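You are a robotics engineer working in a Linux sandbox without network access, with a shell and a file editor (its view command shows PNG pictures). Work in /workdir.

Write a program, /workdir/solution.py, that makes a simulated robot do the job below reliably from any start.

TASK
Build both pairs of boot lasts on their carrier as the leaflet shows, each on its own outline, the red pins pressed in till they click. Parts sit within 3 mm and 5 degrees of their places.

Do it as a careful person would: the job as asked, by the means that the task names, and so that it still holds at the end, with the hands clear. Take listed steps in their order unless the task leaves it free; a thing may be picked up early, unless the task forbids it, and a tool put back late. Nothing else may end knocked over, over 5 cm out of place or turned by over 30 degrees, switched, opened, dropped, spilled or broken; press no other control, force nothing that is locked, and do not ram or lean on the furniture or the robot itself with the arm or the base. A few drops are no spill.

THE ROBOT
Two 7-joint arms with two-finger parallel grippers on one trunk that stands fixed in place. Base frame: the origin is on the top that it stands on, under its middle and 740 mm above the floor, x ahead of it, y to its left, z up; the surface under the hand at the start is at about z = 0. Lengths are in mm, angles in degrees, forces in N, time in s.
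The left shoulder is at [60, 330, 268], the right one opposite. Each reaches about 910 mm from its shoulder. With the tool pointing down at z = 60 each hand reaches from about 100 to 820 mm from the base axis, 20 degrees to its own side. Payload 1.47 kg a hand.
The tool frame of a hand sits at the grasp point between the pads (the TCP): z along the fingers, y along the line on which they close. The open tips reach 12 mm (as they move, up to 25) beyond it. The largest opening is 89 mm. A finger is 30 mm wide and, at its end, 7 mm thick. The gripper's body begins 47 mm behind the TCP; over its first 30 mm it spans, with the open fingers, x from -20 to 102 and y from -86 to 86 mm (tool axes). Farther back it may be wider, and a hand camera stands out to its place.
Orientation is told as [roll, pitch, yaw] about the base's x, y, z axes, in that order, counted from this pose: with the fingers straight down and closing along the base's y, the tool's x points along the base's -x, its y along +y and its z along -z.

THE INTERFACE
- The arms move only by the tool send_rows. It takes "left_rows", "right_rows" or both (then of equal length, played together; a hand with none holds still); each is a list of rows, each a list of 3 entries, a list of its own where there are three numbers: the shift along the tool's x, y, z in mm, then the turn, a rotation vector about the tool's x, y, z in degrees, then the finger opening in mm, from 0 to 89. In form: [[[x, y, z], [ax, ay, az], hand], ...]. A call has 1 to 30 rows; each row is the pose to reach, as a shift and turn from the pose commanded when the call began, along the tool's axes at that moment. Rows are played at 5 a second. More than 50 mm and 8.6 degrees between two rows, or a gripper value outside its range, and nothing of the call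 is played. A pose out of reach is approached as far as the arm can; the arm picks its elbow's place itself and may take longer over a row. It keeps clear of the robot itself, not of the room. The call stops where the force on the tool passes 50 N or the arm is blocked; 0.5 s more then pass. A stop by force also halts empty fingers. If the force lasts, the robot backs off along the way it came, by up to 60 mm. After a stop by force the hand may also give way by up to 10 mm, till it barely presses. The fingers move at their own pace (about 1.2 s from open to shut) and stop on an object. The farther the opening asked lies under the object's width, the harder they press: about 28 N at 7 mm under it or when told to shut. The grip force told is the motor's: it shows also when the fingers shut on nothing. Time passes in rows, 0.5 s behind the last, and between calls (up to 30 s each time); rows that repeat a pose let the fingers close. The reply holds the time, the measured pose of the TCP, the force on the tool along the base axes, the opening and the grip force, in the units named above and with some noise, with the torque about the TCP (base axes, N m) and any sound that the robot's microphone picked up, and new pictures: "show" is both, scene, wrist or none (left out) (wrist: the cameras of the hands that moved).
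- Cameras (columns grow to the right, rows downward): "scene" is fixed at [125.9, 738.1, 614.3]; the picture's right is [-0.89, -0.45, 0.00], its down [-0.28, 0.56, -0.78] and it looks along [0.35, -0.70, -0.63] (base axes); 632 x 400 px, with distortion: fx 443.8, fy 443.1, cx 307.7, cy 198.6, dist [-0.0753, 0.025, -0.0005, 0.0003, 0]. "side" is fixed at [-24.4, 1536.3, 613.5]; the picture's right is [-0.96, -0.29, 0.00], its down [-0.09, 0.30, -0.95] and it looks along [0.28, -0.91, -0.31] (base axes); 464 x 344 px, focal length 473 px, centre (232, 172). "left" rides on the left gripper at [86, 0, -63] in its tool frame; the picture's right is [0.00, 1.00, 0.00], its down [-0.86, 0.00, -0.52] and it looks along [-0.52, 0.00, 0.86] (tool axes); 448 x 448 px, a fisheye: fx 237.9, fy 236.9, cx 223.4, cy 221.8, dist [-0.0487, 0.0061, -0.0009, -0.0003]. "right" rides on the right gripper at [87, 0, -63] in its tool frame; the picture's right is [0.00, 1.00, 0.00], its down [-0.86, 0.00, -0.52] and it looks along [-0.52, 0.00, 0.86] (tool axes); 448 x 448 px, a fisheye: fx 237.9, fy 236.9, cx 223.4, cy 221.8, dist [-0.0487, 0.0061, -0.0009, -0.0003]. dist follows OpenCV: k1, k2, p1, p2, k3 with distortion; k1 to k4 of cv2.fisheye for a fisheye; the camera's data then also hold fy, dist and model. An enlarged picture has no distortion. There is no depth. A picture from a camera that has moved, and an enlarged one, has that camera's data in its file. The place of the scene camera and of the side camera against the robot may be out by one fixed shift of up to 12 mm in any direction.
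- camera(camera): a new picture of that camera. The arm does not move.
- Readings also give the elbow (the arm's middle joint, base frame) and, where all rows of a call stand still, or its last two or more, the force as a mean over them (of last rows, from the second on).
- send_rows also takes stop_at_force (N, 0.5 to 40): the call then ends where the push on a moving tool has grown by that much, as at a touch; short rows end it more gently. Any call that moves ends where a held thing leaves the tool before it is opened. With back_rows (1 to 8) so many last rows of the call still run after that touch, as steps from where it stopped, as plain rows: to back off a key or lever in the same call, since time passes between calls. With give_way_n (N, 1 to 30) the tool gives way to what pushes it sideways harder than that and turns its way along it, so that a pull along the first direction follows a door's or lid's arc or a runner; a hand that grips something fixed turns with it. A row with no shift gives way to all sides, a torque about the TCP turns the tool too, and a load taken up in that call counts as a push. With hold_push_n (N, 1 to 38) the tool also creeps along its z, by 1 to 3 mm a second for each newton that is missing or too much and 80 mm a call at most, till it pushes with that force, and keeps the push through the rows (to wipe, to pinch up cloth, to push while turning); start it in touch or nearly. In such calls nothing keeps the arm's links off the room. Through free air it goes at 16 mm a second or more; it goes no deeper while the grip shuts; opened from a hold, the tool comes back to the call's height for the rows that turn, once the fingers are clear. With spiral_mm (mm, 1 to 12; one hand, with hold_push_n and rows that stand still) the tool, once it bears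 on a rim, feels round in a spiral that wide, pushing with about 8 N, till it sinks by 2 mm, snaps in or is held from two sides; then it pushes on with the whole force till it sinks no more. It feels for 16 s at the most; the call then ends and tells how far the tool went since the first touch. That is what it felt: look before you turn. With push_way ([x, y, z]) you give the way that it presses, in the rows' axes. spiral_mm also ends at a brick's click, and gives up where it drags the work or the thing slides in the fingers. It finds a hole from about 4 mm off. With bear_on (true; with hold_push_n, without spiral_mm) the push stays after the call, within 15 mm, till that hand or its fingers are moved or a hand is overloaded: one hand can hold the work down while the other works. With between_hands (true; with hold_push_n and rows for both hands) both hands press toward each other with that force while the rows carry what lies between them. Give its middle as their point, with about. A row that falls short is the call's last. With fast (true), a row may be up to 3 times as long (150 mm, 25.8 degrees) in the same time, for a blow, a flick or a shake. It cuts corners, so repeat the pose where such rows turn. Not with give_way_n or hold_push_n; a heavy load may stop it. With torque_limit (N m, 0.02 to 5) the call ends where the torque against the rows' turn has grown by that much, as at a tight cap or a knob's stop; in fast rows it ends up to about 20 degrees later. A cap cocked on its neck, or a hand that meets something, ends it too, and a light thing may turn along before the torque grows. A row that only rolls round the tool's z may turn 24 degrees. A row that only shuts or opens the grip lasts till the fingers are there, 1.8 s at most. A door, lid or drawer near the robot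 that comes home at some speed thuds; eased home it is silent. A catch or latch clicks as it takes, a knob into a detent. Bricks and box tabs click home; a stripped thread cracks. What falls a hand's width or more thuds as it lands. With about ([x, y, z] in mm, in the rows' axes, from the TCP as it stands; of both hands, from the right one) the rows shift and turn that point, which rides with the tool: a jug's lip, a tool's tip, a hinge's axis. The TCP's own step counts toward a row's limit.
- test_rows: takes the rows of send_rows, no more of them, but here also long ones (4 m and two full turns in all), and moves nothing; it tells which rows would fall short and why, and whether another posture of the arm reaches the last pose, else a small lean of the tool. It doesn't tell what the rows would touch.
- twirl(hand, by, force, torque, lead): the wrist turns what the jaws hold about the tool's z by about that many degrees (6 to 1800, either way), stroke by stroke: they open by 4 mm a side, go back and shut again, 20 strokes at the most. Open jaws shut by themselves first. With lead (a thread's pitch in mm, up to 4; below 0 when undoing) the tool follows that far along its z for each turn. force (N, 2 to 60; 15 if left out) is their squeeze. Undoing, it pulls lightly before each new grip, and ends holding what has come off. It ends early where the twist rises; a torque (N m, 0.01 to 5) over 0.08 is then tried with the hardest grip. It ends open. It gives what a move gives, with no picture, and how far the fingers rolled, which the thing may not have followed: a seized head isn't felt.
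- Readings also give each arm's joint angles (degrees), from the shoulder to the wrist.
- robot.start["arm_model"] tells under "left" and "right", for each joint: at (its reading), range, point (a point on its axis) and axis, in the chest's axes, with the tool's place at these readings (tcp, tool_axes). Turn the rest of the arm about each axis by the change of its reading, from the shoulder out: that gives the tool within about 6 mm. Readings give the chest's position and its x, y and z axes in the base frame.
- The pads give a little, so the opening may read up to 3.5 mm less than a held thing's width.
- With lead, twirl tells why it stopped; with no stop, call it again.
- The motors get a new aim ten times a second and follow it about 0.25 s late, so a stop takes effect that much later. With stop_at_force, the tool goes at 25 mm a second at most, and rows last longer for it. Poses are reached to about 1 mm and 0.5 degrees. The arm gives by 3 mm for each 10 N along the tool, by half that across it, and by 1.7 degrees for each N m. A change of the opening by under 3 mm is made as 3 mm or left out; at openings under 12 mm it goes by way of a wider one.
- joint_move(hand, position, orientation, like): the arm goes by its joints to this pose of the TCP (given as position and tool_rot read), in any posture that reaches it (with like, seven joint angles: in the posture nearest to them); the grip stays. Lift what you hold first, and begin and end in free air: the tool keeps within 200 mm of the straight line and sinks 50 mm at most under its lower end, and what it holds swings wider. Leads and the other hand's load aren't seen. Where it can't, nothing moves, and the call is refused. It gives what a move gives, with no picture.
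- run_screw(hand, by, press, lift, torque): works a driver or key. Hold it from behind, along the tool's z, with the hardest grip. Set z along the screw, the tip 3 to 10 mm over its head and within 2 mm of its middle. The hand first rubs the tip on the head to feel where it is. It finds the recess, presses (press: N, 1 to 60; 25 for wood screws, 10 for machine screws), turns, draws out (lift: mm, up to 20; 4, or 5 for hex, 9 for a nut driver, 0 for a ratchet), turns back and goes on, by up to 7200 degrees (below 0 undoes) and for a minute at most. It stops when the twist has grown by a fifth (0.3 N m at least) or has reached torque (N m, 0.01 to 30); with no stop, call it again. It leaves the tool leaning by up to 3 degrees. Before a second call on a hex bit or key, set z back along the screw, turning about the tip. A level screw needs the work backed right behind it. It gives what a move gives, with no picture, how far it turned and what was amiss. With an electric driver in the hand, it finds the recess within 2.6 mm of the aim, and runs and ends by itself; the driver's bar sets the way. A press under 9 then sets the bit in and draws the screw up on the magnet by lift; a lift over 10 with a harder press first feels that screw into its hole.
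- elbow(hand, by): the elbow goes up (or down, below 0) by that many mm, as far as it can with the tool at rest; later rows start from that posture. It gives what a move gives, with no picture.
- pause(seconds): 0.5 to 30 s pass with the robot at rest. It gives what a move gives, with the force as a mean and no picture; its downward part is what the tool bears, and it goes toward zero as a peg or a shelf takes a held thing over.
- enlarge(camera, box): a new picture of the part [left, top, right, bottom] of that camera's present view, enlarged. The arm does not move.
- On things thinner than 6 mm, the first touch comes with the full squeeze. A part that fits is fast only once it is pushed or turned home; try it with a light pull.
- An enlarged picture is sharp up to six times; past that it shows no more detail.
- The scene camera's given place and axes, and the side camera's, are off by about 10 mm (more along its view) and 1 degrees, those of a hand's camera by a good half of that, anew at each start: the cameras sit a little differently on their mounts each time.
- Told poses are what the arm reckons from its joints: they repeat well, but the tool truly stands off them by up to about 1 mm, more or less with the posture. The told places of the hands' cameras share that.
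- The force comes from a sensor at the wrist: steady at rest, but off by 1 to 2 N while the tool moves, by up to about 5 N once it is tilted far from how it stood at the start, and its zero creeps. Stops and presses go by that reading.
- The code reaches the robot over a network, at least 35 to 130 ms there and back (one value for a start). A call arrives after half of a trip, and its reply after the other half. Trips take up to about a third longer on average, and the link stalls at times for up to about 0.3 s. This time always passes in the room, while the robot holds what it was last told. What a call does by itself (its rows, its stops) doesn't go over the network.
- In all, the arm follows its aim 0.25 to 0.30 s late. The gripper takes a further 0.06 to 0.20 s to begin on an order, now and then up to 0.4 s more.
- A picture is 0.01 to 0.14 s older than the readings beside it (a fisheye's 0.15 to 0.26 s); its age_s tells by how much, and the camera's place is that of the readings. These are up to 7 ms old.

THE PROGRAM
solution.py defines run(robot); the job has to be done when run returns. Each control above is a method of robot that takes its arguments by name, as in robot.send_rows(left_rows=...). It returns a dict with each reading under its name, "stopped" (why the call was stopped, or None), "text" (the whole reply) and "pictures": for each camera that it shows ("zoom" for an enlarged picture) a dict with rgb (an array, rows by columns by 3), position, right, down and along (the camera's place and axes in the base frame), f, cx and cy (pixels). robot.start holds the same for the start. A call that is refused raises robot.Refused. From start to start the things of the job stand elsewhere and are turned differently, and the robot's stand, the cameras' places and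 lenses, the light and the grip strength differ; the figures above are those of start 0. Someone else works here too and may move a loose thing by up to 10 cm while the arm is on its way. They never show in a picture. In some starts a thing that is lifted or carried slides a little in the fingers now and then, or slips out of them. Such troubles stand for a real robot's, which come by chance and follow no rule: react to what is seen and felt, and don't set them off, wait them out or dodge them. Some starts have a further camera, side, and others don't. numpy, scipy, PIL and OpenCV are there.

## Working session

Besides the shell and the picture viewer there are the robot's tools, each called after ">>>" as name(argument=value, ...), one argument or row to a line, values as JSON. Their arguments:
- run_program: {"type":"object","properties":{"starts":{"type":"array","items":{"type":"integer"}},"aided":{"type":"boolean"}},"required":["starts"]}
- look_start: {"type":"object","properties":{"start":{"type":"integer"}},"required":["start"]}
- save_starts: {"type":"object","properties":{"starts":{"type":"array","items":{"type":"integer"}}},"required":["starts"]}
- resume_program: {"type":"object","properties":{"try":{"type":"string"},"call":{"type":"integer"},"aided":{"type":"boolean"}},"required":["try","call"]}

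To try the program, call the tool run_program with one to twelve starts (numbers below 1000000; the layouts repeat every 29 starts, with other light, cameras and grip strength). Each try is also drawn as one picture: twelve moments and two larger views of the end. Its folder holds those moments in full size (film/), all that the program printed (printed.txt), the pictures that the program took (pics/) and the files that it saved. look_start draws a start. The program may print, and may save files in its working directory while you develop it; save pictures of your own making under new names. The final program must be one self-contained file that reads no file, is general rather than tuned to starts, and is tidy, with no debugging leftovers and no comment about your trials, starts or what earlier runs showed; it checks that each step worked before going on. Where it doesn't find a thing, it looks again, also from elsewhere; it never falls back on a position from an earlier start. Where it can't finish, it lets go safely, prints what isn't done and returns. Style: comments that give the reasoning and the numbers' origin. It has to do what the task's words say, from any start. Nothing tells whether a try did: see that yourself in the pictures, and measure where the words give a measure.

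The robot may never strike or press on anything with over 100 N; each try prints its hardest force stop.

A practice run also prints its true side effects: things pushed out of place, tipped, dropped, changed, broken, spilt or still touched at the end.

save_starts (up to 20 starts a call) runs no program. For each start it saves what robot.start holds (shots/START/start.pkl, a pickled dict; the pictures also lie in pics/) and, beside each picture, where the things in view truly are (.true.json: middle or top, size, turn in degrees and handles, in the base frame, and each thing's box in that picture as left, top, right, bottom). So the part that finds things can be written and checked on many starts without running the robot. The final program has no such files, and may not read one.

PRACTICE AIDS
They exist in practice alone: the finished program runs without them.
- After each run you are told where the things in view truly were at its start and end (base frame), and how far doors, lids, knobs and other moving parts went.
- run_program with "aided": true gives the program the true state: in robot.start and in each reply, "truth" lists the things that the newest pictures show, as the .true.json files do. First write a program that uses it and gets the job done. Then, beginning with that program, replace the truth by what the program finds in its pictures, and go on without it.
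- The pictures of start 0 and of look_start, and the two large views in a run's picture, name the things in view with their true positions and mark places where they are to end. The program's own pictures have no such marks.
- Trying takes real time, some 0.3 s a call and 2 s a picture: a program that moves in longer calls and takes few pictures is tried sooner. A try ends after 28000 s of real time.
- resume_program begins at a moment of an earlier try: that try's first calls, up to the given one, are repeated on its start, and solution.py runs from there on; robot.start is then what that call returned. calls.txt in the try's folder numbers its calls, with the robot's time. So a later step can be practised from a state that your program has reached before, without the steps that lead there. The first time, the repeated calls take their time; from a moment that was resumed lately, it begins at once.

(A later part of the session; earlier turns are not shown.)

```bash
cd /workdir && ls && wc -l src/*.py && cat mk.sh && cat src/a_shapes.py
```

```text
data
dev
mk.sh
mont.py
pics
runs
shots
sm.sh
solution.py
src
start0
  432 src/a_shapes.py
  303 src/b_vision.py
  202 src/c_arm.py
  216 src/d_plan.py
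  717 src/e_job.py
 1870 total
#!/bin/sh
# ./mk.sh ['python lines'] [state file]
cd /workdir; cat src/*.py dev/debug.py > solution.py; echo "$1" >> solution.py
[ -n "$2" ] && python3 -c "import zlib,base64;print('_STATE=',base64.b64encode(zlib.compress(open('$2','rb').read())))" >> solution.py
python3 -c "import ast;ast.parse(open('solution.py').read())"
"""Builds two pairs of boot lasts on their carrier, in the leaflet's order.

Heel pieces go onto the pegs, foreparts and instep blocks slide down the heels'
dovetail slots, and the pins are pressed in till they click. The joints have only
0.4 mm of play and 1 to 2 mm of lead-in, so everything is measured by fitting 3D
edge models to enlarged pictures of the hand cameras. The held part and its seat
are seen by the same camera just before they meet, so that the errors of arm and
camera cancel. Lengths are in mm, angles in degrees, forces in N.
"""
from collections import Counter, namedtuple
from itertools import product

import cv2
import numpy as np
from numpy.linalg import inv, norm
from scipy.ndimage import binary_opening, distance_transform_edt
from scipy.optimize import least_squares
from scipy.spatial import ConvexHull, KDTree
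from scipy.spatial.transform import Rotation


# ---------------------------------------------------------------- poses (4 x 4)

def pose(shift=(0, 0, 0), turn=(0, 0, 0)):
    frame = np.eye(4)
    frame[:3, :3] = cv2.Rodrigues(np.radians(np.array(turn, float)))[0]
    frame[:3, 3] = shift
    return frame


def moved(frame, points):
    return np.asarray(points, float) @ frame[:3, :3].T + frame[:3, 3]


def turn_of(frame):
    return Rotation.from_matrix(frame[:3, :3]).as_rotvec(degrees=True)


def heading(frame):
    """Bearing of the frame's x axis, read from its y axis so that a pitch does not upset it."""
    return np.degrees(np.arctan2(-frame[0, 1], frame[1, 1]))


def tilt(frame):
    return np.degrees(np.arccos(np.clip(frame[2, 2], -1, 1)))


def lean(tool):
    """How far the tool is from pointing straight down."""
    return 180 - tilt(tool)


def close(a, b, shift, turn):
    off = inv(a) @ b
    return norm(off[:3, 3]) < shift and norm(turn_of(off)) < turn


def wrapped(angle):
    return (angle + 180) % 360 - 180


def unit(vectors):
    return vectors / (norm(vectors, axis=-1, keepdims=True) + 1e-12)


def at_height(frame, z):
    return pose((0, 0, z - frame[2, 3])) @ frame


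def raised(frame, by):
    return pose((0, 0, by)) @ frame


def turned_about(point, turn):
    return pose(point, turn) @ pose(-np.asarray(point, float))


# ---------------------------------------------------------------- shapes
# All sizes were measured in calibrated close-ups. A last's frame has its origin on the
# sole at the heel piece's flat front, x toward the toe and z up. Its three pieces share
# that frame, so a piece is home when its pose equals that of its seat.

# Cross-sections of a right foot: x, half width, sole, top, sideways offset.
SECTIONS = {
    "yellow": np.array([
        [-54, -51.8, -48.1, -42.1, -32.4, -16.2, 0.2, 4.4, 10.4, 16.7, 24.4, 32.4, 42.9, 50.6,
         58.4, 68.6, 77.9, 85.1, 90.8, 94.4],
        [3.89, 8.25, 12.37, 15.23, 17.45, 18.99, 20.18, 20.68, 21.54, 22.41, 23.45, 24.54, 25.52,
         25.77, 25.86, 24.57, 21.18, 17.36, 10.71, 2.05],
        [0] * 13 + [0.3, 0.4, 1, 1.9, 2.9, 4.1, 4.9],
        [50.4, 63.4, 70.9, 72.7, 73.8, 73.7, 73.5, 72.5, 67.9, 62.7, 55.5, 47.8, 39.2, 35.1, 31.8,
         28.6, 25.8, 23.1, 19.4, 11.7],
        [0] * 13 + [0.7, 1.9, 4, 6.4, 8.3, 10.2, 11.2]]),
    "blue": np.array([
        [-60, -57.6, -53.4, -46.8, -36, -18, 0.2, 4.4, 10.4, 16.7, 24.4, 32.4, 42.9, 52.7, 62.6,
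         75.6, 87.4, 96.6, 103.8, 108.4],
        [4.26, 9.37, 13.99, 16.87, 18.59, 20.16, 21.73, 22.23, 23.12, 24.1, 25.18, 26.39, 27.43,
         27.6, 27.73, 27.62, 24.7, 20.4, 13.54, 3.01],
        [0] * 13 + [0.2, 0.4, 0.8, 1.8, 3, 4.2, 5],
        [51.3, 64.6, 71, 72.7, 73.5, 73.7, 73.2, 72.6, 68.2, 62.9, 55.4, 47.4, 39.4, 36.1, 33.6,
         30.7, 27.4, 24.2, 20.3, 11.8],
        [0] * 13 + [0.6, 1.7, 3.8, 6.2, 8.1, 9.9, 11.2]])}
# Printed outline of a right foot: x, left edge, right edge.
OUTLINES = {
    "yellow": np.array([
        [-54.2, -51.4, -47, -41.1, -33.8, -21, 2.9, 25, 40.1, 52.7, 64.3, 77.7, 85.2, 89.8, 93.9],
        [5.5, 11, 15.1, 17.6, 19.3, 20.6, 22.4, 25.5, 27.4, 28.8, 30.8, 29.8, 27.5, 24, 16.6],
        [-5.5, -11, -15.1, -17.6, -19.3, -20.6, -22.4, -25.5, -27.4, -27.1, -24.8, -17.3, -10.9,
         -4.8, 5.5]]),
    "blue": np.array([
        [-60.2, -57.2, -52.6, -45.9, -39.7, -24.7, 1.8, 33.7, 44.7, 61.5, 79.2, 92, 99.5, 104.4,
         107.8],
        [5.9, 12, 16.4, 19.2, 20.1, 21.5, 23.8, 28.6, 29.6, 31.5, 34.1, 32.3, 29.2, 24.4, 17.2],
        [-5.9, -12, -16.4, -19.2, -20.1, -21.5, -23.8, -28.6, -29.5, -28.3, -25, -17.8, -11.3,
         -4.1, 4.8]])}
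SLOT_BACK, SLOT_WIDE, SLOT_MOUTH = -8.46, 6.48, 4.24        # x, half widths
TENON_BACK, TENON_WIDE, TENON_NECK, TENON_TOP = -7.97, 6.03, 3.73, 69.8
JOINT_GAP = 0.4                                             # x of the faces that meet the heel
DECK_Z, DECK_END = 30.0, 42.95                              # flat on which the instep block rests
LEDGE_Z, LEDGE_START, INSTEP_END = 47.8, 16.57, 42.69       # flat on which the pin's head rests
HOLE_X, HOLE_RADIUS = 26.0, 3.4
PEG_X, PEG_TOP, RING_Z = -30.0, 16.0, 74.36                 # the heel's ring is over its socket
PIN_SHAFT, PIN_LENGTH = 32.0, 47.0
TRAY_Z, CARRIER_Z = 5.0, 12.0                               # their floors, over the table


def segment(a, b, pieces):
    return np.linspace(np.array(a, float), np.array(b, float), pieces + 1)


def circle(x, z, radius, pieces=20):
    """A polygon whose sides touch the circle at their middles."""
    angle = np.linspace(0, 2 * np.pi, pieces + 1)
    radius = radius / np.cos(np.pi / pieces)
    return np.c_[x + radius * np.cos(angle), radius * np.sin(angle), np.full_like(angle, z)]


def evenly(curve, pieces):
    run = np.r_[0, np.cumsum(norm(np.diff(curve, axis=0), axis=1))]
    marks = np.linspace(0, run[-1], pieces + 1)
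    return np.column_stack([np.interp(marks, run, column) for column in curve.T])


class Shape:
    """Sharp edges, a smooth skin (a grid of points) and a test for being inside."""

    def set_edges(self, curves):
        self.edge_points = np.vstack([(c[1:] + c[:-1]) / 2 for c in curves])
        self.edge_ways = unit(np.vstack([np.diff(c, axis=0) for c in curves]))

    def set_skin(self, grid):
        self.skin = grid.reshape(-1, 3)
        self.normals = unit(np.cross(np.gradient(grid, axis=1),
                                     np.gradient(grid, axis=0))).reshape(-1, 3)
        index = np.arange(len(self.skin)).reshape(grid.shape[:2])
        self.links = np.array([np.r_[index[:-1].ravel(), index[:, :-1].ravel()],
                               np.r_[index[1:].ravel(), index[:, 1:].ravel()]])
        sparse = grid[::2, ::2].reshape(-1, 3)
        self.set_cloud(np.vstack([sparse[self.uncut(sparse, 0)], self.edge_points]))

    def set_cloud(self, points):
        self.cloud = points
        self.corners = self.painted = points[ConvexHull(points).vertices]
        self.centre = (points.min(0) + points.max(0)) / 2
        self.radius = norm(points - self.centre, axis=1).max()

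    def uncut(self, points, inset):
        return np.ones(points.shape[:-1], bool)

    def seen(self, points, eye):
        steps = np.r_[np.arange(0.5, 10, 0.7), np.arange(10, 80, 3.0)]
        rays = points[:, None] + unit(eye - points)[:, None] * steps[:, None]
        return ~self.solid(rays, 0.15).any(1)

    def contour(self, eye):
        """Points and directions of the sharp edges and the silhouette in view of the eye."""
        facing = ((eye - self.skin) * self.normals).sum(1)
        a, b = self.links[:, facing[self.links[0]] * facing[self.links[1]] < 0]
        share = (facing[a] / (facing[a] - facing[b]))[:, None]
        rim = self.skin[a] + (self.skin[b] - self.skin[a]) * share
        normals = self.normals[a] + (self.normals[b] - self.normals[a]) * share
        smooth = self.uncut(rim, 0.3) & self.seen(rim + 0.3 * normals, eye)
        sharp = self.seen(self.edge_points, eye)
        return (np.vstack([self.edge_points[sharp], rim[smooth]]),
                np.vstack([self.edge_ways[sharp], unit(np.cross(normals, eye - rim))[smooth]]))


class Piece(Shape):
    """A heel piece, forepart or instep block: a stretch of the last, cut by planes."""

    def __init__(self, kind, colour, foot=""):
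        self.kind, self.colour = kind, colour
        self.name = " ".join(filter(None, (colour, foot, kind)))
        self.table = SECTIONS[colour] * np.c_[[1, 1, 1, 1, -1 if foot == "left" else 1]]
        if kind == "heel piece":
            self.span, rows, curves = (self.table[0, 0], 0), 40, self.heel_edges()
        elif kind == "forepart":
            self.span, rows, curves = (JOINT_GAP, self.table[0, -1]), 60, self.forepart_edges()
        else:
            self.span, rows, curves = (JOINT_GAP, INSTEP_END), 25, self.instep_edges()
        self.set_edges(curves)
        x = np.linspace(self.span[0] + 0.01, self.span[1] - 0.01, rows)[:, None]
        angle = np.linspace(-np.pi / 2, 1.5 * np.pi, 81)
        level = np.sin(angle) / np.cbrt(abs(np.sin(angle)) ** 3 + abs(np.cos(angle)) ** 3)
        half, sole, top, offset = self.section(x)
        y = offset + np.sign(np.cos(angle)) * half * self.profile(level, top)
        self.set_skin(np.dstack(np.broadcast_arrays(x, y, sole + (top - sole) * (1 + level) / 2)))

    def section(self, x):
        return [np.interp(x, self.table[0], row) for row in self.table[1:]]

    @staticmethod
    def profile(level, top):
        """Relative width from sole (-1) to top (1): a superellipse that narrows upward."""
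        level = np.clip(level, -1, 1)
        power = np.where(level > 0, 4.44, 6.53)
        taper = (top - 19.6) / 313 * np.maximum(level + 0.60, 0) ** 1.37
        return (1 - abs(level) ** power) ** (1 / power) * (1 - taper)

    def half_width(self, x, z):
        half, sole, top, _ = self.section(x)
        return half * self.profile(2 * (z - sole) / (top - sole) - 1, top)

    def flank(self, x, z):
        return np.stack(np.broadcast_arrays(x, self.half_width(x, z), z), -1)

    def roof(self, x, y):
        half, sole, top, _ = self.section(x)
        level = np.cos(np.linspace(0, 1.2, 200))
        return sole + (top - sole) * (1 + np.interp(y, half * self.profile(level, top), level)) / 2

    def upright_cut(self, x, low, high, pieces):
        z = low + (high - low) * (1 - np.cos(np.linspace(0, np.pi, 200))) / 2
        return evenly(self.flank(x, z), pieces)

    def level_cut(self, start, end, z, pieces):
        x = start + (end - start) * np.sin(np.linspace(0, np.pi / 2, 200))
        return evenly(self.flank(x, z), pieces)

    @staticmethod
    def mirrored(curves):
        return curves + [curve * (1, -1, 1) for curve in curves]

    def tenon_edges(self, low, high):
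        neck, back = (JOINT_GAP, TENON_NECK), (TENON_BACK, TENON_WIDE)
        return [segment((*neck, high), (*back, high), 5),
                segment((TENON_BACK, 0, high), (*back, high), 4),
                segment((*back, low + 4), (*back, high), 12),       # the lowest 4 mm taper
                segment((*neck, low + 4), (*neck, high), 12),
                segment((*neck, DECK_Z), self.flank(JOINT_GAP, DECK_Z), 8)]

    def heel_edges(self):
        mouth = (0, SLOT_MOUTH, self.roof(0, SLOT_MOUTH))
        back = (SLOT_BACK, SLOT_WIDE, self.roof(SLOT_BACK, SLOT_WIDE))
        return [circle(PEG_X, RING_Z, 5.95), circle(PEG_X, RING_Z, 3.9)] + self.mirrored([
            self.upright_cut(0, 0.01, mouth[2], 42),
            segment((0, SLOT_MOUTH, 0), self.flank(0, 0.01), 3),
            segment((SLOT_BACK, 0, 0), (SLOT_BACK, SLOT_MOUTH, 0), 3),
            segment((0, SLOT_MOUTH, 0), mouth, 25),
            segment(mouth, back, 5),
            segment(back, (SLOT_BACK, 0, self.roof(SLOT_BACK, 0)), 4)])

    def forepart_edges(self):
        return [circle(HOLE_X, DECK_Z, HOLE_RADIUS)] + self.mirrored([
            self.upright_cut(JOINT_GAP, 0, DECK_Z, 20),
            self.level_cut(JOINT_GAP, DECK_END, DECK_Z, 20),
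            self.upright_cut(DECK_END, DECK_Z, self.roof(DECK_END, 0), 14),
            *self.tenon_edges(0, DECK_Z)])

    def instep_edges(self):
        ledge_end = np.interp(-LEDGE_Z, -self.table[3, 7:], self.table[0, 7:])
        return [circle(HOLE_X, LEDGE_Z, HOLE_RADIUS),
                circle(HOLE_X, DECK_Z, HOLE_RADIUS)] + self.mirrored([
            self.upright_cut(JOINT_GAP, DECK_Z, self.roof(JOINT_GAP, 0), 25),
            self.level_cut(JOINT_GAP, INSTEP_END, DECK_Z, 20),
            self.upright_cut(INSTEP_END, DECK_Z, self.roof(INSTEP_END, 0), 14),
            self.upright_cut(LEDGE_START, LEDGE_Z, self.roof(LEDGE_START, 0), 14),
            self.level_cut(LEDGE_START, ledge_end, LEDGE_Z, 16),
            segment((INSTEP_END, 0, DECK_Z), self.flank(INSTEP_END, DECK_Z), 10),
            segment((LEDGE_START, 0, LEDGE_Z), self.flank(LEDGE_START, LEDGE_Z), 8),
            *self.tenon_edges(DECK_Z, TENON_TOP)])

    def uncut(self, points, inset):
        x, y, z = np.moveaxis(points, -1, 0)
        within = (x > self.span[0] + inset) & (x < self.span[1] - inset)
        if self.kind == "heel piece":
            slot = SLOT_MOUTH + (SLOT_WIDE - SLOT_MOUTH) * x / SLOT_BACK
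            return within & ((x < SLOT_BACK - inset) | (abs(y) > slot + inset))
        if self.kind == "forepart":
            return within & ((x > DECK_END + inset) | (z < DECK_Z - inset))
        return within & (z > DECK_Z + inset) & ((x < LEDGE_START - inset) | (z < LEDGE_Z - inset))

    def solid(self, points, inset):
        x, y, z = np.moveaxis(points, -1, 0)
        half, sole, top, offset = self.section(x)
        level = (2 * z - sole - top) / (top - sole - 4 * inset)
        inside = (self.uncut(points, inset) & (abs(level) < 1)
                  & (abs(y - offset) < half * self.profile(level, top) - 2 * inset))
        if self.kind != "heel piece":
            low, high = (1, DECK_Z) if self.kind == "forepart" else (DECK_Z + 1, TENON_TOP)
            tenon = np.interp(x, (TENON_BACK, JOINT_GAP), (TENON_WIDE, TENON_NECK))
            inside |= ((x > TENON_BACK + inset) & (x < 1) & (abs(y) < tenon - inset)
                       & (z > low) & (z < high - inset))
        return inside


class Pin(Shape):
    """A 6 mm steel shaft under a 14 mm red head; the origin is at the tip, z toward the head."""
    kind, colour, name = "pin", "red", "red pin"

    def __init__(self):
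        self.set_edges([circle(0, PIN_SHAFT, 7, 36), circle(0, 2, 3, 12), circle(0, 0, 1.8, 8)])
        bend = np.linspace(0.2, np.pi / 2, 5)                # the head's top is rounded by 1.2 mm
        self.z = np.r_[np.linspace(2, 31.9, 15), np.linspace(32, 45.8, 12),
                       45.8 + 1.2 * np.sin(bend), 47.01]
        self.r = np.r_[[3] * 15, [7] * 12, 5.8 + 1.2 * np.cos(bend), 5]
        angle = -np.linspace(0, 2 * np.pi, 37)[::-1]
        self.set_skin(np.dstack(np.broadcast_arrays(
            np.outer(self.r, np.cos(angle)), np.outer(self.r, np.sin(angle)), self.z[:, None])))
        self.painted = self.cloud[self.cloud[:, 2] >= PIN_SHAFT]
        self.centre[:2] = 0

    def solid(self, points, inset):
        x, y, z = np.moveaxis(points, -1, 0)
        return ((z > 1) & (z < PIN_LENGTH - inset)
                & (np.hypot(x, y) < np.interp(z, self.z, self.r) - inset))


class Holder(Shape):
    """The bush on a tray in which a pin stands."""
    kind, colour = "holder", None

    def __init__(self):
        self.set_cloud(np.vstack([circle(0, z, 8, 12) for z in range(0, 21, 4)]))

    def solid(self, points, inset):
        return (norm(points[..., :2], axis=-1) < 8 - inset) & (abs(points[..., 2] - 10) < 10 - inset)


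class Carrier(Shape):
    """The 330 x 210 plate; the origin is in the middle of its top, y toward the toes."""
    kind, colour, name = "carrier", None, "carrier"
    FEET = (("yellow", "left"), ("yellow", "right"), ("blue", "left"), ("blue", "right"))

    def __init__(self):
        self.seats = [pose((x, -16, 0), (0, 0, 90)) for x in (-120, -40, 40, 120)]
        self.outlines = []
        for seat, (colour, foot) in zip(self.seats, self.FEET):
            x, one, other = OUTLINES[colour]
            ring = np.c_[np.r_[x, x[::-1], x[0]], np.r_[one, other[::-1], one[0]], np.zeros(31)]
            self.outlines.append((colour, moved(seat, ring * (1, -1 if foot == "left" else 1, 1))))
        self.border = np.array([(-1, -1, 0), (1, -1, 0), (1, 1, 0), (-1, 1, 0), (-1, -1, 0)]
                               ) * (164.4, 104.4, 0)
        self.set_edges([segment(a, b, int(norm(b - a) / 8) + 1)
                        for ring in [self.border] + [ring for _, ring in self.outlines]
                        for a, b in zip(ring, ring[1:])])
        peg = np.mgrid[-10:11:5, -4:5:4, 0:17:4].reshape(3, -1).T + (PEG_X, 0, 0)
        plate = np.mgrid[-165:166:5, -105:106:5, -6:1:6].reshape(3, -1).T
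        self.set_cloud(np.vstack([plate] + [moved(seat, peg) for seat in self.seats]))
        self.centre = np.zeros(3)

    def solid(self, points, inset):
        x, y, z = np.moveaxis(points, -1, 0)
        pegs = (abs(x % 80 - 40) < 4) & (abs(y + 46) < 10) & (z < PEG_TOP)
        return (abs(x) < 164) & (abs(y) < 104) & (pegs | (z < -2))

    def contour(self, eye):
        seen = self.seen(self.edge_points, eye)
        return self.edge_points[seen], self.edge_ways[seen]


class Thing:
    """A shape at a pose in the base frame."""

    def __init__(self, shape, frame):
        self.shape, self.frame = shape, frame

    @property
    def centre(self):
        return moved(self.frame, self.shape.centre)

    @property
    def cloud(self):
        return moved(self.frame, self.shape.cloud)

    def hides(self, points, eye, margin):
        """Which of the points lie behind this thing, grown by the margin."""
        hidden = np.zeros(len(points), bool)
        ways = unit(eye - points)
        along = np.maximum(((self.centre - points) * ways).sum(1), 0)
        reach = min(self.shape.radius, 60)
        near = norm(points + ways * along[:, None] - self.centre, axis=1) < self.shape.radius + 5
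        if near.any():
            first = 0 if self.shape.kind == "carrier" else np.maximum(along[near, None] - reach, 0)
            steps = first + np.arange(0, 2 * reach, 3.0)[None]
            rays = points[near, None] + ways[near, None] * steps[..., None]
            hidden[near] = self.shape.solid(moved(inv(self.frame), rays), -margin).any(1)
        return hidden


def fingertip(opening):
    """How far the tips reach beyond the TCP: they swing on links 55 mm long."""
    return 25.5 - 55 + np.sqrt(55 ** 2 - (opening / 2 - 8.9) ** 2)


def hand_boxes(opening):
    """The hand as boxes (low corner, high corner) in the tool frame."""
    y, tip = opening / 2, fingertip(opening)
    finger = np.array([[(-15, y, tip - 38), (15, y + 7, tip)],                  # pad
                       [(-8, y + 7, tip - 45), (8, y + 14, tip - 8)],           # its backing
                       [(-14, y + 3, tip - 60), (14, y + 19, tip - 38)],        # knuckle
                       [(-7, y + 19, tip - 75), (7, y + 36, tip - 52)],         # outer link
                       [(-7, y + 36, tip - 95), (7, y + 54, tip - 64)]])
    rest = np.array([[(-22, -56, -77), (22, 56, -47)],                          # palm
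                     [(-40, -60, -250), (40, 60, -77)],                         # body
                     [(-58, -16, -125), (-30, 16, -76)],                        # box on its back
                     [(72, -16, -103), (116, 16, -62)]])                        # camera
    return np.concatenate([finger, np.sort(finger * (1, -1, 1), axis=1), rest])


def hand_corners(opening):
    boxes = hand_boxes(opening)
    return np.stack([boxes[:, pick, (0, 1, 2)] for pick in np.ndindex(2, 2, 2)], 1).reshape(-1, 3)


def hand_meets(tool, opening, points, margin):
    local = moved(inv(tool), points)
    local = local[(abs(local[:, 1]) < 100) & (abs(local[:, 0] - 30) < 92) & (local[:, 2] < 30)]
    return any(((local > low - margin) & (local < high + margin)).all(1).any()
               for low, high in hand_boxes(opening))
```

```bash
cd /workdir && cat src/c_arm.py
```

```text
# ---------------------------------------------------------------- arms

OPEN = 89
NEAREST, FARTHEST = 220, 700    # the upright tool's range from the shoulder, by the arm's links


class Setback(Exception):
    """A step has not worked, but may do so after another look."""


class Slipped(Setback):
    """The part has left the fingers."""


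class Link:
    """The robot, with its latest readings."""

    def __init__(self, robot):
        self.robot, self.readings, self.snaps = robot, dict(robot.start), 0

    def call(self, control, **arguments):
        try:
            reply = getattr(self.robot, control)(**arguments)
        except self.robot.Refused as refusal:
            raise Setback(f"the robot refused: {refusal}") from None
        self.readings.update(reply)
        self.snaps += any(sound in str(reply.get("heard")) for sound in ("snap", "click"))
        return reply


class Arm:
    def __init__(self, link, bench, side):
        self.link, self.bench, self.side = link, bench, side
        self.sign = 1 if side == "left" else -1
        self.shoulder = np.array([60, 330 * self.sign])
        self.opening = OPEN
        self.lens = link.call("camera", camera=side)["pictures"][side]
        axes = np.column_stack([self.lens[name] for name in ("right", "down", "along")])
        self.mount = inv(self.tool) @ pose(self.lens["position"], turn_of(axes))
        # The gripper's grey body fills the foot of the picture and tells the colour cast.
        grey = np.median(self.lens["rgb"][-53:-13, 150:300], axis=(0, 1)) + 1
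        self.balance = grey.min() / grey

    def read(self, name):
        return np.array(self.link.readings[f"{self.side}_{name}"], float)

    @property
    def tool(self):
        turn = Rotation.from_euler("xyz", self.read("tool_rot"), degrees=True)
        return pose(self.read("position"), turn.as_rotvec(degrees=True)) @ pose(turn=(0, 180, 0))

    @property
    def width(self):
        return float(self.read("grip_width"))

    def reach(self, point):
        return norm(point[:2] - self.shoulder)

    def bearing(self, point):
        x, y = point[:2] - self.shoulder
        return np.degrees(np.arctan2(y, x))

    def strain(self, tool):
        """The cost of a pose for this arm, by its wrist, which lies 247 behind the TCP."""
        wrist = moved(tool, (0, 0, -247))
        reach = self.reach(wrist)
        if reach > FARTHEST or self.reach(tool[:3, 3]) < 150:
            return np.inf
        return ((reach - 430) / 230) ** 4 + (self.bearing(wrist) / 100) ** 2

    def glance(self):
        picture = self.link.call("camera", camera=self.side)["pictures"][self.side]
        return View(picture, self.tool, self.mount, self.width, self.balance)

    def zoom(self, points, margin):
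        """An enlarged picture of these points, with a margin in mm."""
        local = moved(inv(self.tool @ self.mount), points)
        depth = np.maximum(local[:, 2:], 30)
        low, high = ((local[:, :2] - margin) / depth).min(0), ((local[:, :2] + margin) / depth).max(0)
        wanted = np.clip(np.r_[low, high], (-2, -2, -1.8, -1.8), (1.8, 1.8, 2, 2))
        lens = self.lens
        matrix = np.array([[lens["f"], 0, lens["cx"]], [0, lens["fy"], lens["cy"]], [0, 0, 1]])

        def misfit(box):    # the enlargement spans the box's four corners, undistorted
            corners = box[[0, 1, 2, 1, 0, 3, 2, 3]].reshape(4, 1, 2)
            flat = cv2.fisheye.undistortPoints(corners, matrix, np.array(lens["dist"]))[:, 0]
            return np.r_[flat.min(0), flat.max(0)] - wanted

        last = lens["rgb"].shape[0] - 1
        box = least_squares(misfit, last / 2 + 0.8 * lens["f"] * np.arctan(wanted)).x
        middle = np.clip((box[:2] + box[2:]) / 2, 20, last - 20)
        half = np.maximum((box[2:] - box[:2]) / 2, 20)
        box = np.clip(np.r_[middle - half, middle + half], 0, last).round().astype(int)
        reply = self.link.call("enlarge", camera=self.side, box=box.tolist())
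        return View(reply["pictures"]["zoom"], self.tool, self.mount, self.width, self.balance)

    def rows(self, frames):
        steps = [inv(self.tool) @ frame for frame in frames]
        return {f"{self.side}_rows": [
            [step[:3, 3].tolist(), turn_of(step).tolist(), float(self.opening)] for step in steps]}

    def play(self, frames, **options):
        """Goes through these tool poses. Returns whether it did so without a stop."""
        while frames:
            # A rotation vector flips at half a turn, so a call ends short of that.
            count = next((n for n, frame in enumerate(frames[:30])
                          if not close(self.tool, frame, np.inf, 170)), 30)
            stopped = self.link.call("send_rows", **self.rows(frames[:count]), **options)["stopped"]
            if stopped and "left the tool" in stopped:
                raise Slipped("the part slipped out of the fingers")
            if stopped or (frames[count:] and not close(self.tool, frames[count - 1], 8, 1.5)):
                return False
            frames = frames[count:]
        return True

    def way(self, start, end, step, spin=None):
        """Rows from one pose to another, eased at both ends and bent round the arm's own foot."""
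        if spin is None:
            spin = wrapped(heading(end) - heading(start))
        lean = turn_of(inv(start) @ pose(turn=(0, 0, -spin)) @ end)
        line = segment(start[:3, 3], end[:3, 3] + 1e-6, 100)
        out = line[:, :2] - self.shoulder
        reach = norm(out, axis=1)
        least = np.linspace(min(reach[0], NEAREST + 20), min(reach[-1], NEAREST + 20), 101)
        line[:, :2] = self.shoulder + unit(out) * np.maximum(reach, least)[:, None]
        line = evenly(line, 100)
        rows = max(100 * norm(line[1] - line[0]) / step, (abs(spin) + norm(lean)) / 7)
        count = int(np.ceil(rows)) + (2 if rows > 1 else 0)
        pace = np.minimum(np.minimum(np.arange(count), np.arange(count)[::-1]) + 1, 3)
        frames = []
        for share in np.cumsum(pace) / pace.sum():
            frame = pose(turn=(0, 0, spin * share)) @ start @ pose(turn=lean * share)
            frame[:3, 3] = [np.interp(100 * share, range(101), column) for column in line.T]
            frames.append(frame)
        return frames

    def move(self, target, step=30, **options):
        return self.play(self.way(self.tool, target, step) + [target], **options)

    def travel(self, target, height):
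        """Up to that height of the TCP, across and down, turning the way that the wrist can."""
        for attempt in range(3):
            start = self.tool
            spin = wrapped(heading(target) - heading(start))
            spin += self.sign * (wrapped(self.wrist_at(target)) - self.wrist_at(target))
            up, over = (at_height(frame, max(frame[2, 3], height)) for frame in (start, target))
            stops, frames = (start, up, self.gate(up), self.gate(over), over, target), []
            for leg, (here, there) in enumerate(zip(stops, stops[1:])):
                if leg == 2:
                    frames += map(self.bench.off_wall, self.way(here, there, 34, spin))
                elif not close(here, there, 0.01, 1):
                    frames += self.way(here, there, 30)
            self.play(frames + [target])
            if close(self.tool, target, 4, 2):
                return
            if self.link.readings["stopped"]:
                break
            if attempt == 1:
                self.straighten(at_height(target, max(target[2, 3], height + 60)))
        raise Setback(f"the {self.side} hand cannot get there")

    def gate(self, tool):
        """The nearest pose toward the table's middle at which the hand can turn round.

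        It sweeps 140 mm, and the robot keeps that well clear of its trunk and its other arm.
        """
        for place in segment(tool[:2, 3], (350, 0), 30):
            if norm(place) > 200 and norm(place - self.shoulder * (1, -1)) > 260:
                return pose(np.r_[place - tool[:2, 3], 0]) @ tool

    def reaches(self, frames):
        """Whether the arm could go straight on through these poses."""
        reply = self.link.call("test_rows", **self.rows(frames))
        return "fall short" not in reply["text"]

    def wrist_at(self, target):
        """What the last joint would come to, turning the short way; it ends at 175 degrees."""
        spin = wrapped(heading(target) - heading(self.tool))
        swing = wrapped(self.bearing(target[:3, 3]) - self.bearing(self.tool[:3, 3]))
        return self.read("joint angles")[6] + self.sign * (spin - swing)

    def straighten(self, target):
        """Goes there by the joints, with the elbow upright; the tool may sink by 50 on the way."""
        if self.tool[2, 3] < target[2, 3] - 5:
            self.move(at_height(self.tool, target[2, 3]))
        joints = self.read("joint angles")
        joints[::2] = -self.sign * self.bearing(target[:3, 3]), 0, 0, wrapped(self.wrist_at(target))
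        turn = Rotation.from_matrix((target @ pose(turn=(0, 180, 0)))[:3, :3])
        self.link.call("joint_move", hand=self.side, position=target[:3, 3].tolist(),
                       orientation=turn.as_euler("xyz", degrees=True).tolist(), like=joints.tolist())

    def set_fingers(self, opening):
        """Opens or shuts, and waits: the fingers start 0.2 to 0.6 s late and do 15 mm a row."""
        self.opening = min(opening, OPEN)
        self.play([self.tool] * 4)


def upright(point, bearing):
    """The tool pointing down, with its camera on the side that has this bearing."""
    return pose(point, (0, 0, bearing)) @ pose(turn=(180, 0, 0))
```

```bash
cd /workdir && cat src/d_plan.py
```

```text
# ---------------------------------------------------------------- planning grips

# Where the pads may close on a part, best first: along which of its axes, and about which point.
PINCHES = {
    "heel piece": [("y", (-20, 0, 32)), ("x", (-28, 0, 32)), ("x", (-28, 0, 44)),
                   ("z", (-20, 0, 37))],
    "forepart": [("y", (34, 0, 24)), ("y", (48, 0, 16)), ("z", (24, 12, 15)), ("z", (24, -12, 15)),
                 ("y", (48, 0, 8)), ("y", (22, 0, 8))],
    "instep block": [("y", (23, 0, 50)), ("y", (20, 0, 40)), ("y", (16, 0, 35)), ("x", (17, 0, 40)),
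                     ("z", (6, 0, 51)), ("x", (17, 0, 43))],
    "pin": [("y", (0, 0, 39.5))]}
# Where that point may lie on the pads (tool x, z), best first. A pin's head is taken with a
# corner of the pads, which then clear the instep block or, for a fallen pin, the floor.
PAD_SPOTS = [(0, 6), (0, 13), (-7, 14), (7, 14)]
PIN_PAD_SPOTS = [(-8, 20.5), (8, 20.5), (-11, 21.5), (11, 21.5), (0, 20.5)]
# Slants (which way is up) from which a part that is let go on the table settles on its sole.
# Its weight then lies at least 10 degrees inside the edge on which it stands.
SLANTS = {
    "heel piece": [(0, 0.12, 0.99), (0, -0.12, 0.99), (-0.3, 0, 0.95), (0.25, 0, 0.97)],
    "forepart": [(0, 0.6, 0.8), (0, -0.6, 0.8), (0.7, 0, 0.7), (0.88, 0, 0.47), (-0.88, 0, 0.47)],
    "instep block": [(0, 0.42, 0.91), (0, -0.42, 0.91), (-0.7, 0, 0.7), (0.42, 0, 0.91)],
    "pin": []}
STEEPEST = 62       # beyond this lean the hand's body meets the table before the fingers do
SECOND_GRIP = 6     # the cost of setting a part down and taking it anew; a lean of 35 costs 1
NUDGE = 35          # a part is pushed this far to make room for a 30 mm wide finger
Grasp = namedtuple("Grasp", "hold width cost")      # hold: the part's pose in the tool frame


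def grasps_on(shape):
    """Every way of closing the fingers on the part in which only the pads touch it."""
    closing = {"x": (0, 0, 90), "y": (0, 0, 0), "z": (90, 0, 0)}
    spots = PIN_PAD_SPOTS if shape.kind == "pin" else PAD_SPOTS
    grasps = []
    for rank, (axis, point) in enumerate(PINCHES[shape.kind]):
        for flip, roll, spot in np.ndindex(2, 48, len(spots)):
            tool = (pose(point, closing[axis]) @ pose(turn=(180 * flip, 0, 0))
                    @ pose(turn=(0, 7.5 * roll, 0)) @ pose((-spots[spot][0], 0, -spots[spot][1])))
            x, y, z = moved(inv(tool), shape.cloud).T
            between = y[(abs(x) < 15) & (z > -14) & (z < 23)]
            tool, width = tool @ pose((0, (between.min() + between.max()) / 2, 0)), np.ptp(between)
            if not hand_meets(tool, width + 5, shape.cloud, 1.5):
                # The camera sees more edges from the toe's side than from the round heel's.
                grasps.append(Grasp(inv(tool), width, 0.4 * rank + 0.3 * spot + (1 - tool[0, 0]) / 2))
    return grasps


def alike(shape, frame):
    """The poses that come to the same as this one: a pin may be turned about its axis."""
    if shape.kind != "pin":
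        return [frame]
    if tilt(frame) > 10:    # the pads are to close level
        frame = frame @ pose(turn=(0, 0, np.degrees(np.arctan2(frame[2, 1], frame[2, 0]))))
    return [frame @ pose(turn=(0, 0, turn)) for turn in range(0, 360, 30)]


def lowest(shape, frame):
    return (shape.corners @ frame[2, :3]).min() + frame[2, 3]


def headroom(tool, width, floor):
    """By how much the pads clear the floor, and the rest of the hand also a tray's rim."""
    heights = np.array([moved(tool, hand_corners(opening))[:, 2] - floor
                        for opening in (width, min(width + 18, OPEN))])
    return min(heights[:, :80].min() - 0.5, heights[:, 80:].min() - 14)     # 80 are the fingers'


def lean_cost(tool):
    return (lean(tool) / 35) ** 2


def layings(shape, hold, width, slack):
    """(Cost, tool pose) of the ways to set the held part down on the table, at the origin.

    slack: how far over the table it may be let go, where the hand cannot come lower.
    """
    ways = []
    for up in RESTS[shape.kind] + SLANTS[shape.kind]:
        if shape.kind == "pin" and up[2] == 1 or hold[2, :3] @ up > -0.2:
            continue
        frame = righted(up) @ pose(-shape.centre)
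        tool = raised(frame, -lowest(shape, frame)) @ inv(hold)
        if up in SLANTS[shape.kind]:
            still_to_do = SECOND_GRIP + 3 * (1.1 - up[2])
        else:       # one more grip from upright, two from a side, three from upside down
            still_to_do = SECOND_GRIP * (1 if up[2] == 1 else 4 if up[2] > -0.5 else 7)
        gap = max(-headroom(tool, width, 0), 0)
        if gap < slack:
            ways.append((still_to_do + lean_cost(tool) + gap / 3, raised(tool, gap)))
    return sorted(ways, key=lambda way: way[0])


def cheapest(options, surcharge):
    """The best of the (cost, ...) options; the slow surcharge is reckoned only while it matters."""
    best = (np.inf,)
    for cost, *option in sorted(options, key=lambda option: option[0]):
        if cost >= best[0]:
            break
        cost += surcharge(*option)
        if cost < best[0]:
            best = (cost, *option)
    return best


class Bench:
    """What is known of the table: where the things are and where there is room."""
    CELL = 10
    GRID = np.moveaxis(np.mgrid[-200:1000:CELL, -1000:1000:CELL, 0:1], 0, -1)[:, :, 0].astype(float)

    def __init__(self):
        self.carrier = Thing(Carrier(), None)
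        self.loose, self.holders, self.built = [], [], {}       # built: by (kind, seat)
        self.held = None
        self.bare = np.zeros(self.GRID.shape[:2], bool)         # where green table was seen
        self.flat = self.bare.copy()                            # that, the trays and the carrier
        self.heights = np.zeros(self.bare.shape)
        self.wall = np.array([1, 0, 0, -np.inf])                # a plane: normal and offset
        self.letdowns = []                                      # tool poses that have not worked
        self.unreachable = []                                   # (arm, tool pose)

    def things(self, but=None):
        return [thing for thing in (self.carrier, *self.loose, *self.holders, *self.built.values(),
                                    self.held) if thing not in (None, but)]

    def cells(self, points):
        index = ((points - self.GRID[0, 0])[:, :2] / self.CELL).round().astype(int)
        return tuple(np.clip(index, 0, np.array(self.bare.shape) - 1).T)

    def map_table(self, view):
        """Notes where the table shows. The wall stands on its far edge."""
        seen = view.shows(self.GRID.reshape(-1, 3), []).reshape(self.bare.shape)
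        self.bare |= binary_opening(seen & (sample(view.mask("green"), view.project(self.GRID)) > 0))
        table = self.GRID[self.bare]
        if len(table):
            normals = np.array([pose(turn=(0, 0, bearing))[:3, 0] for bearing in range(-30, 31)])
            normal = normals[((table - table.mean(0)) @ normals.T).max(0).argmin()]
            self.wall = np.r_[normal, -(table @ normal).max()]

    def map_heights(self):
        """What is neither table, tray nor carrier may rise as steeply as the leaflet does:
        by 1.4 mm a mm from its front edge, and almost at once from its sides."""
        self.flat |= self.bare | self.on_carrier(self.GRID, 20)
        for thing in self.loose:
            self.flat |= norm(self.GRID - thing.centre, axis=2) < 80
        self.heights = self.CELL * distance_transform_edt(~self.flat, sampling=(1.4, 5))

    def off_wall(self, tool):
        """The pose, drawn back as far as it takes for the hand to keep 30 mm from the wall."""
        normal = self.wall[:3]
        over = (moved(tool, hand_corners(OPEN)) @ normal).max() + self.wall[3] + 30
        return pose(-normal * max(over, 0)) @ tool

    def on_carrier(self, points, margin):
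        local = moved(inv(self.carrier.frame), points)[..., :2]
        return (abs(local) < self.carrier.shape.border[2, :2] + margin).all(-1)

    def move_carrier(self, frame):
        shift = frame @ inv(self.carrier.frame)
        for thing in (self.carrier, *self.built.values()):
            thing.frame = shift @ thing.frame

    def free_spots(self, radius):
        """(Cost, point) of the places on the bare table with that much room."""
        room = self.CELL * distance_transform_edt(self.bare & ~self.on_carrier(self.GRID, 5))
        for thing in self.loose + self.holders:
            room = np.minimum(room, norm((self.GRID - thing.centre)[..., :2], axis=2)
                              - thing.shape.radius)
        room, points = room[::3, ::3], self.GRID[::3, ::3]
        fits = room >= min(radius, room.max())
        return list(zip(np.maximum(90 - room[fits], 0) / 30, points[fits]))

    def hindrance(self, tool, openings, but, margin=1.2):
        """The cost of the hand's coming down to this pose: infinite if it meets a known thing."""
        if not close(tool, self.off_wall(tool), 1, 1):
            return np.inf
        points = np.vstack([thing.cloud for thing in self.things(but)])
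        points = points[norm(points - tool[:3, 3], axis=1) < 260]
        if any(hand_meets(backed_off(tool, by), opening, points, margin)
               for by in (0, 12, 25, 45) for opening in openings):
            return np.inf
        corners = moved(tool, hand_corners(openings[-1]))
        ground = np.minimum(self.heights[self.cells(corners)], 260)     # the leaflet's height
        return (max((ground - corners[:, 2]).max(), 0) / 10
                + 3 * sum(close(tool, other, 25, 25) for other in self.letdowns))

    def pushes(self, part):
        """(Cost, tool pose, shift) of the ways for the shut fingertips to give the part more room."""
        cloud = part.cloud
        floor, ways = cloud[:, 2].min(), []
        points = np.vstack([thing.cloud for thing in self.things(part)])
        neighbours = KDTree(points[points[:, 2] > floor + 3])
        for bearing in range(0, 360, 15):
            shift = NUDGE * pose(turn=(0, 0, bearing))[:3, 0]
            rooms = [neighbours.query(cloud + share * shift)[0].min() for share in (0, 0.2, 0.5, 0.9)]
            if min(rooms) < min(rooms[0], 3) - 1.5:
                continue
            # Pushed on against a rim, the part would take the tray along.
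            over_rim = np.mean(self.bare[self.cells(cloud)] != self.bare[self.cells(cloud + shift)])
            gain = min(rooms[-1], 25) / 8 - 15 * over_rim
            for turn, aside, level in product(range(0, 360, 45), (0, -0.3, 0.3), (0.2, 0.55)):
                tip = part.centre + aside * np.cross(shift, (0, 0, 1))
                tip[2] = floor + level * np.ptp(cloud[:, 2])
                tool = raised(upright(tip, bearing + turn), fingertip(0))
                if hand_meets(tool, 0, cloud, -1):
                    while hand_meets(tool, 0, cloud, 2.5):
                        tool = pose(-shift / 20) @ tool
                    # Best is a low push through its middle, square on.
                    ways.append((3 * abs(aside) + level + turn % 90 / 90 - gain, tool, shift))
        return ways


def backed_off(tool, by):
    """The pose that much higher, reached as nearly straight up as the pads' plane allows."""
    way = np.array([0, 0, 1]) - tool[2, 1] * tool[:3, 1]
    return pose(by * way / way[2]) @ tool
```

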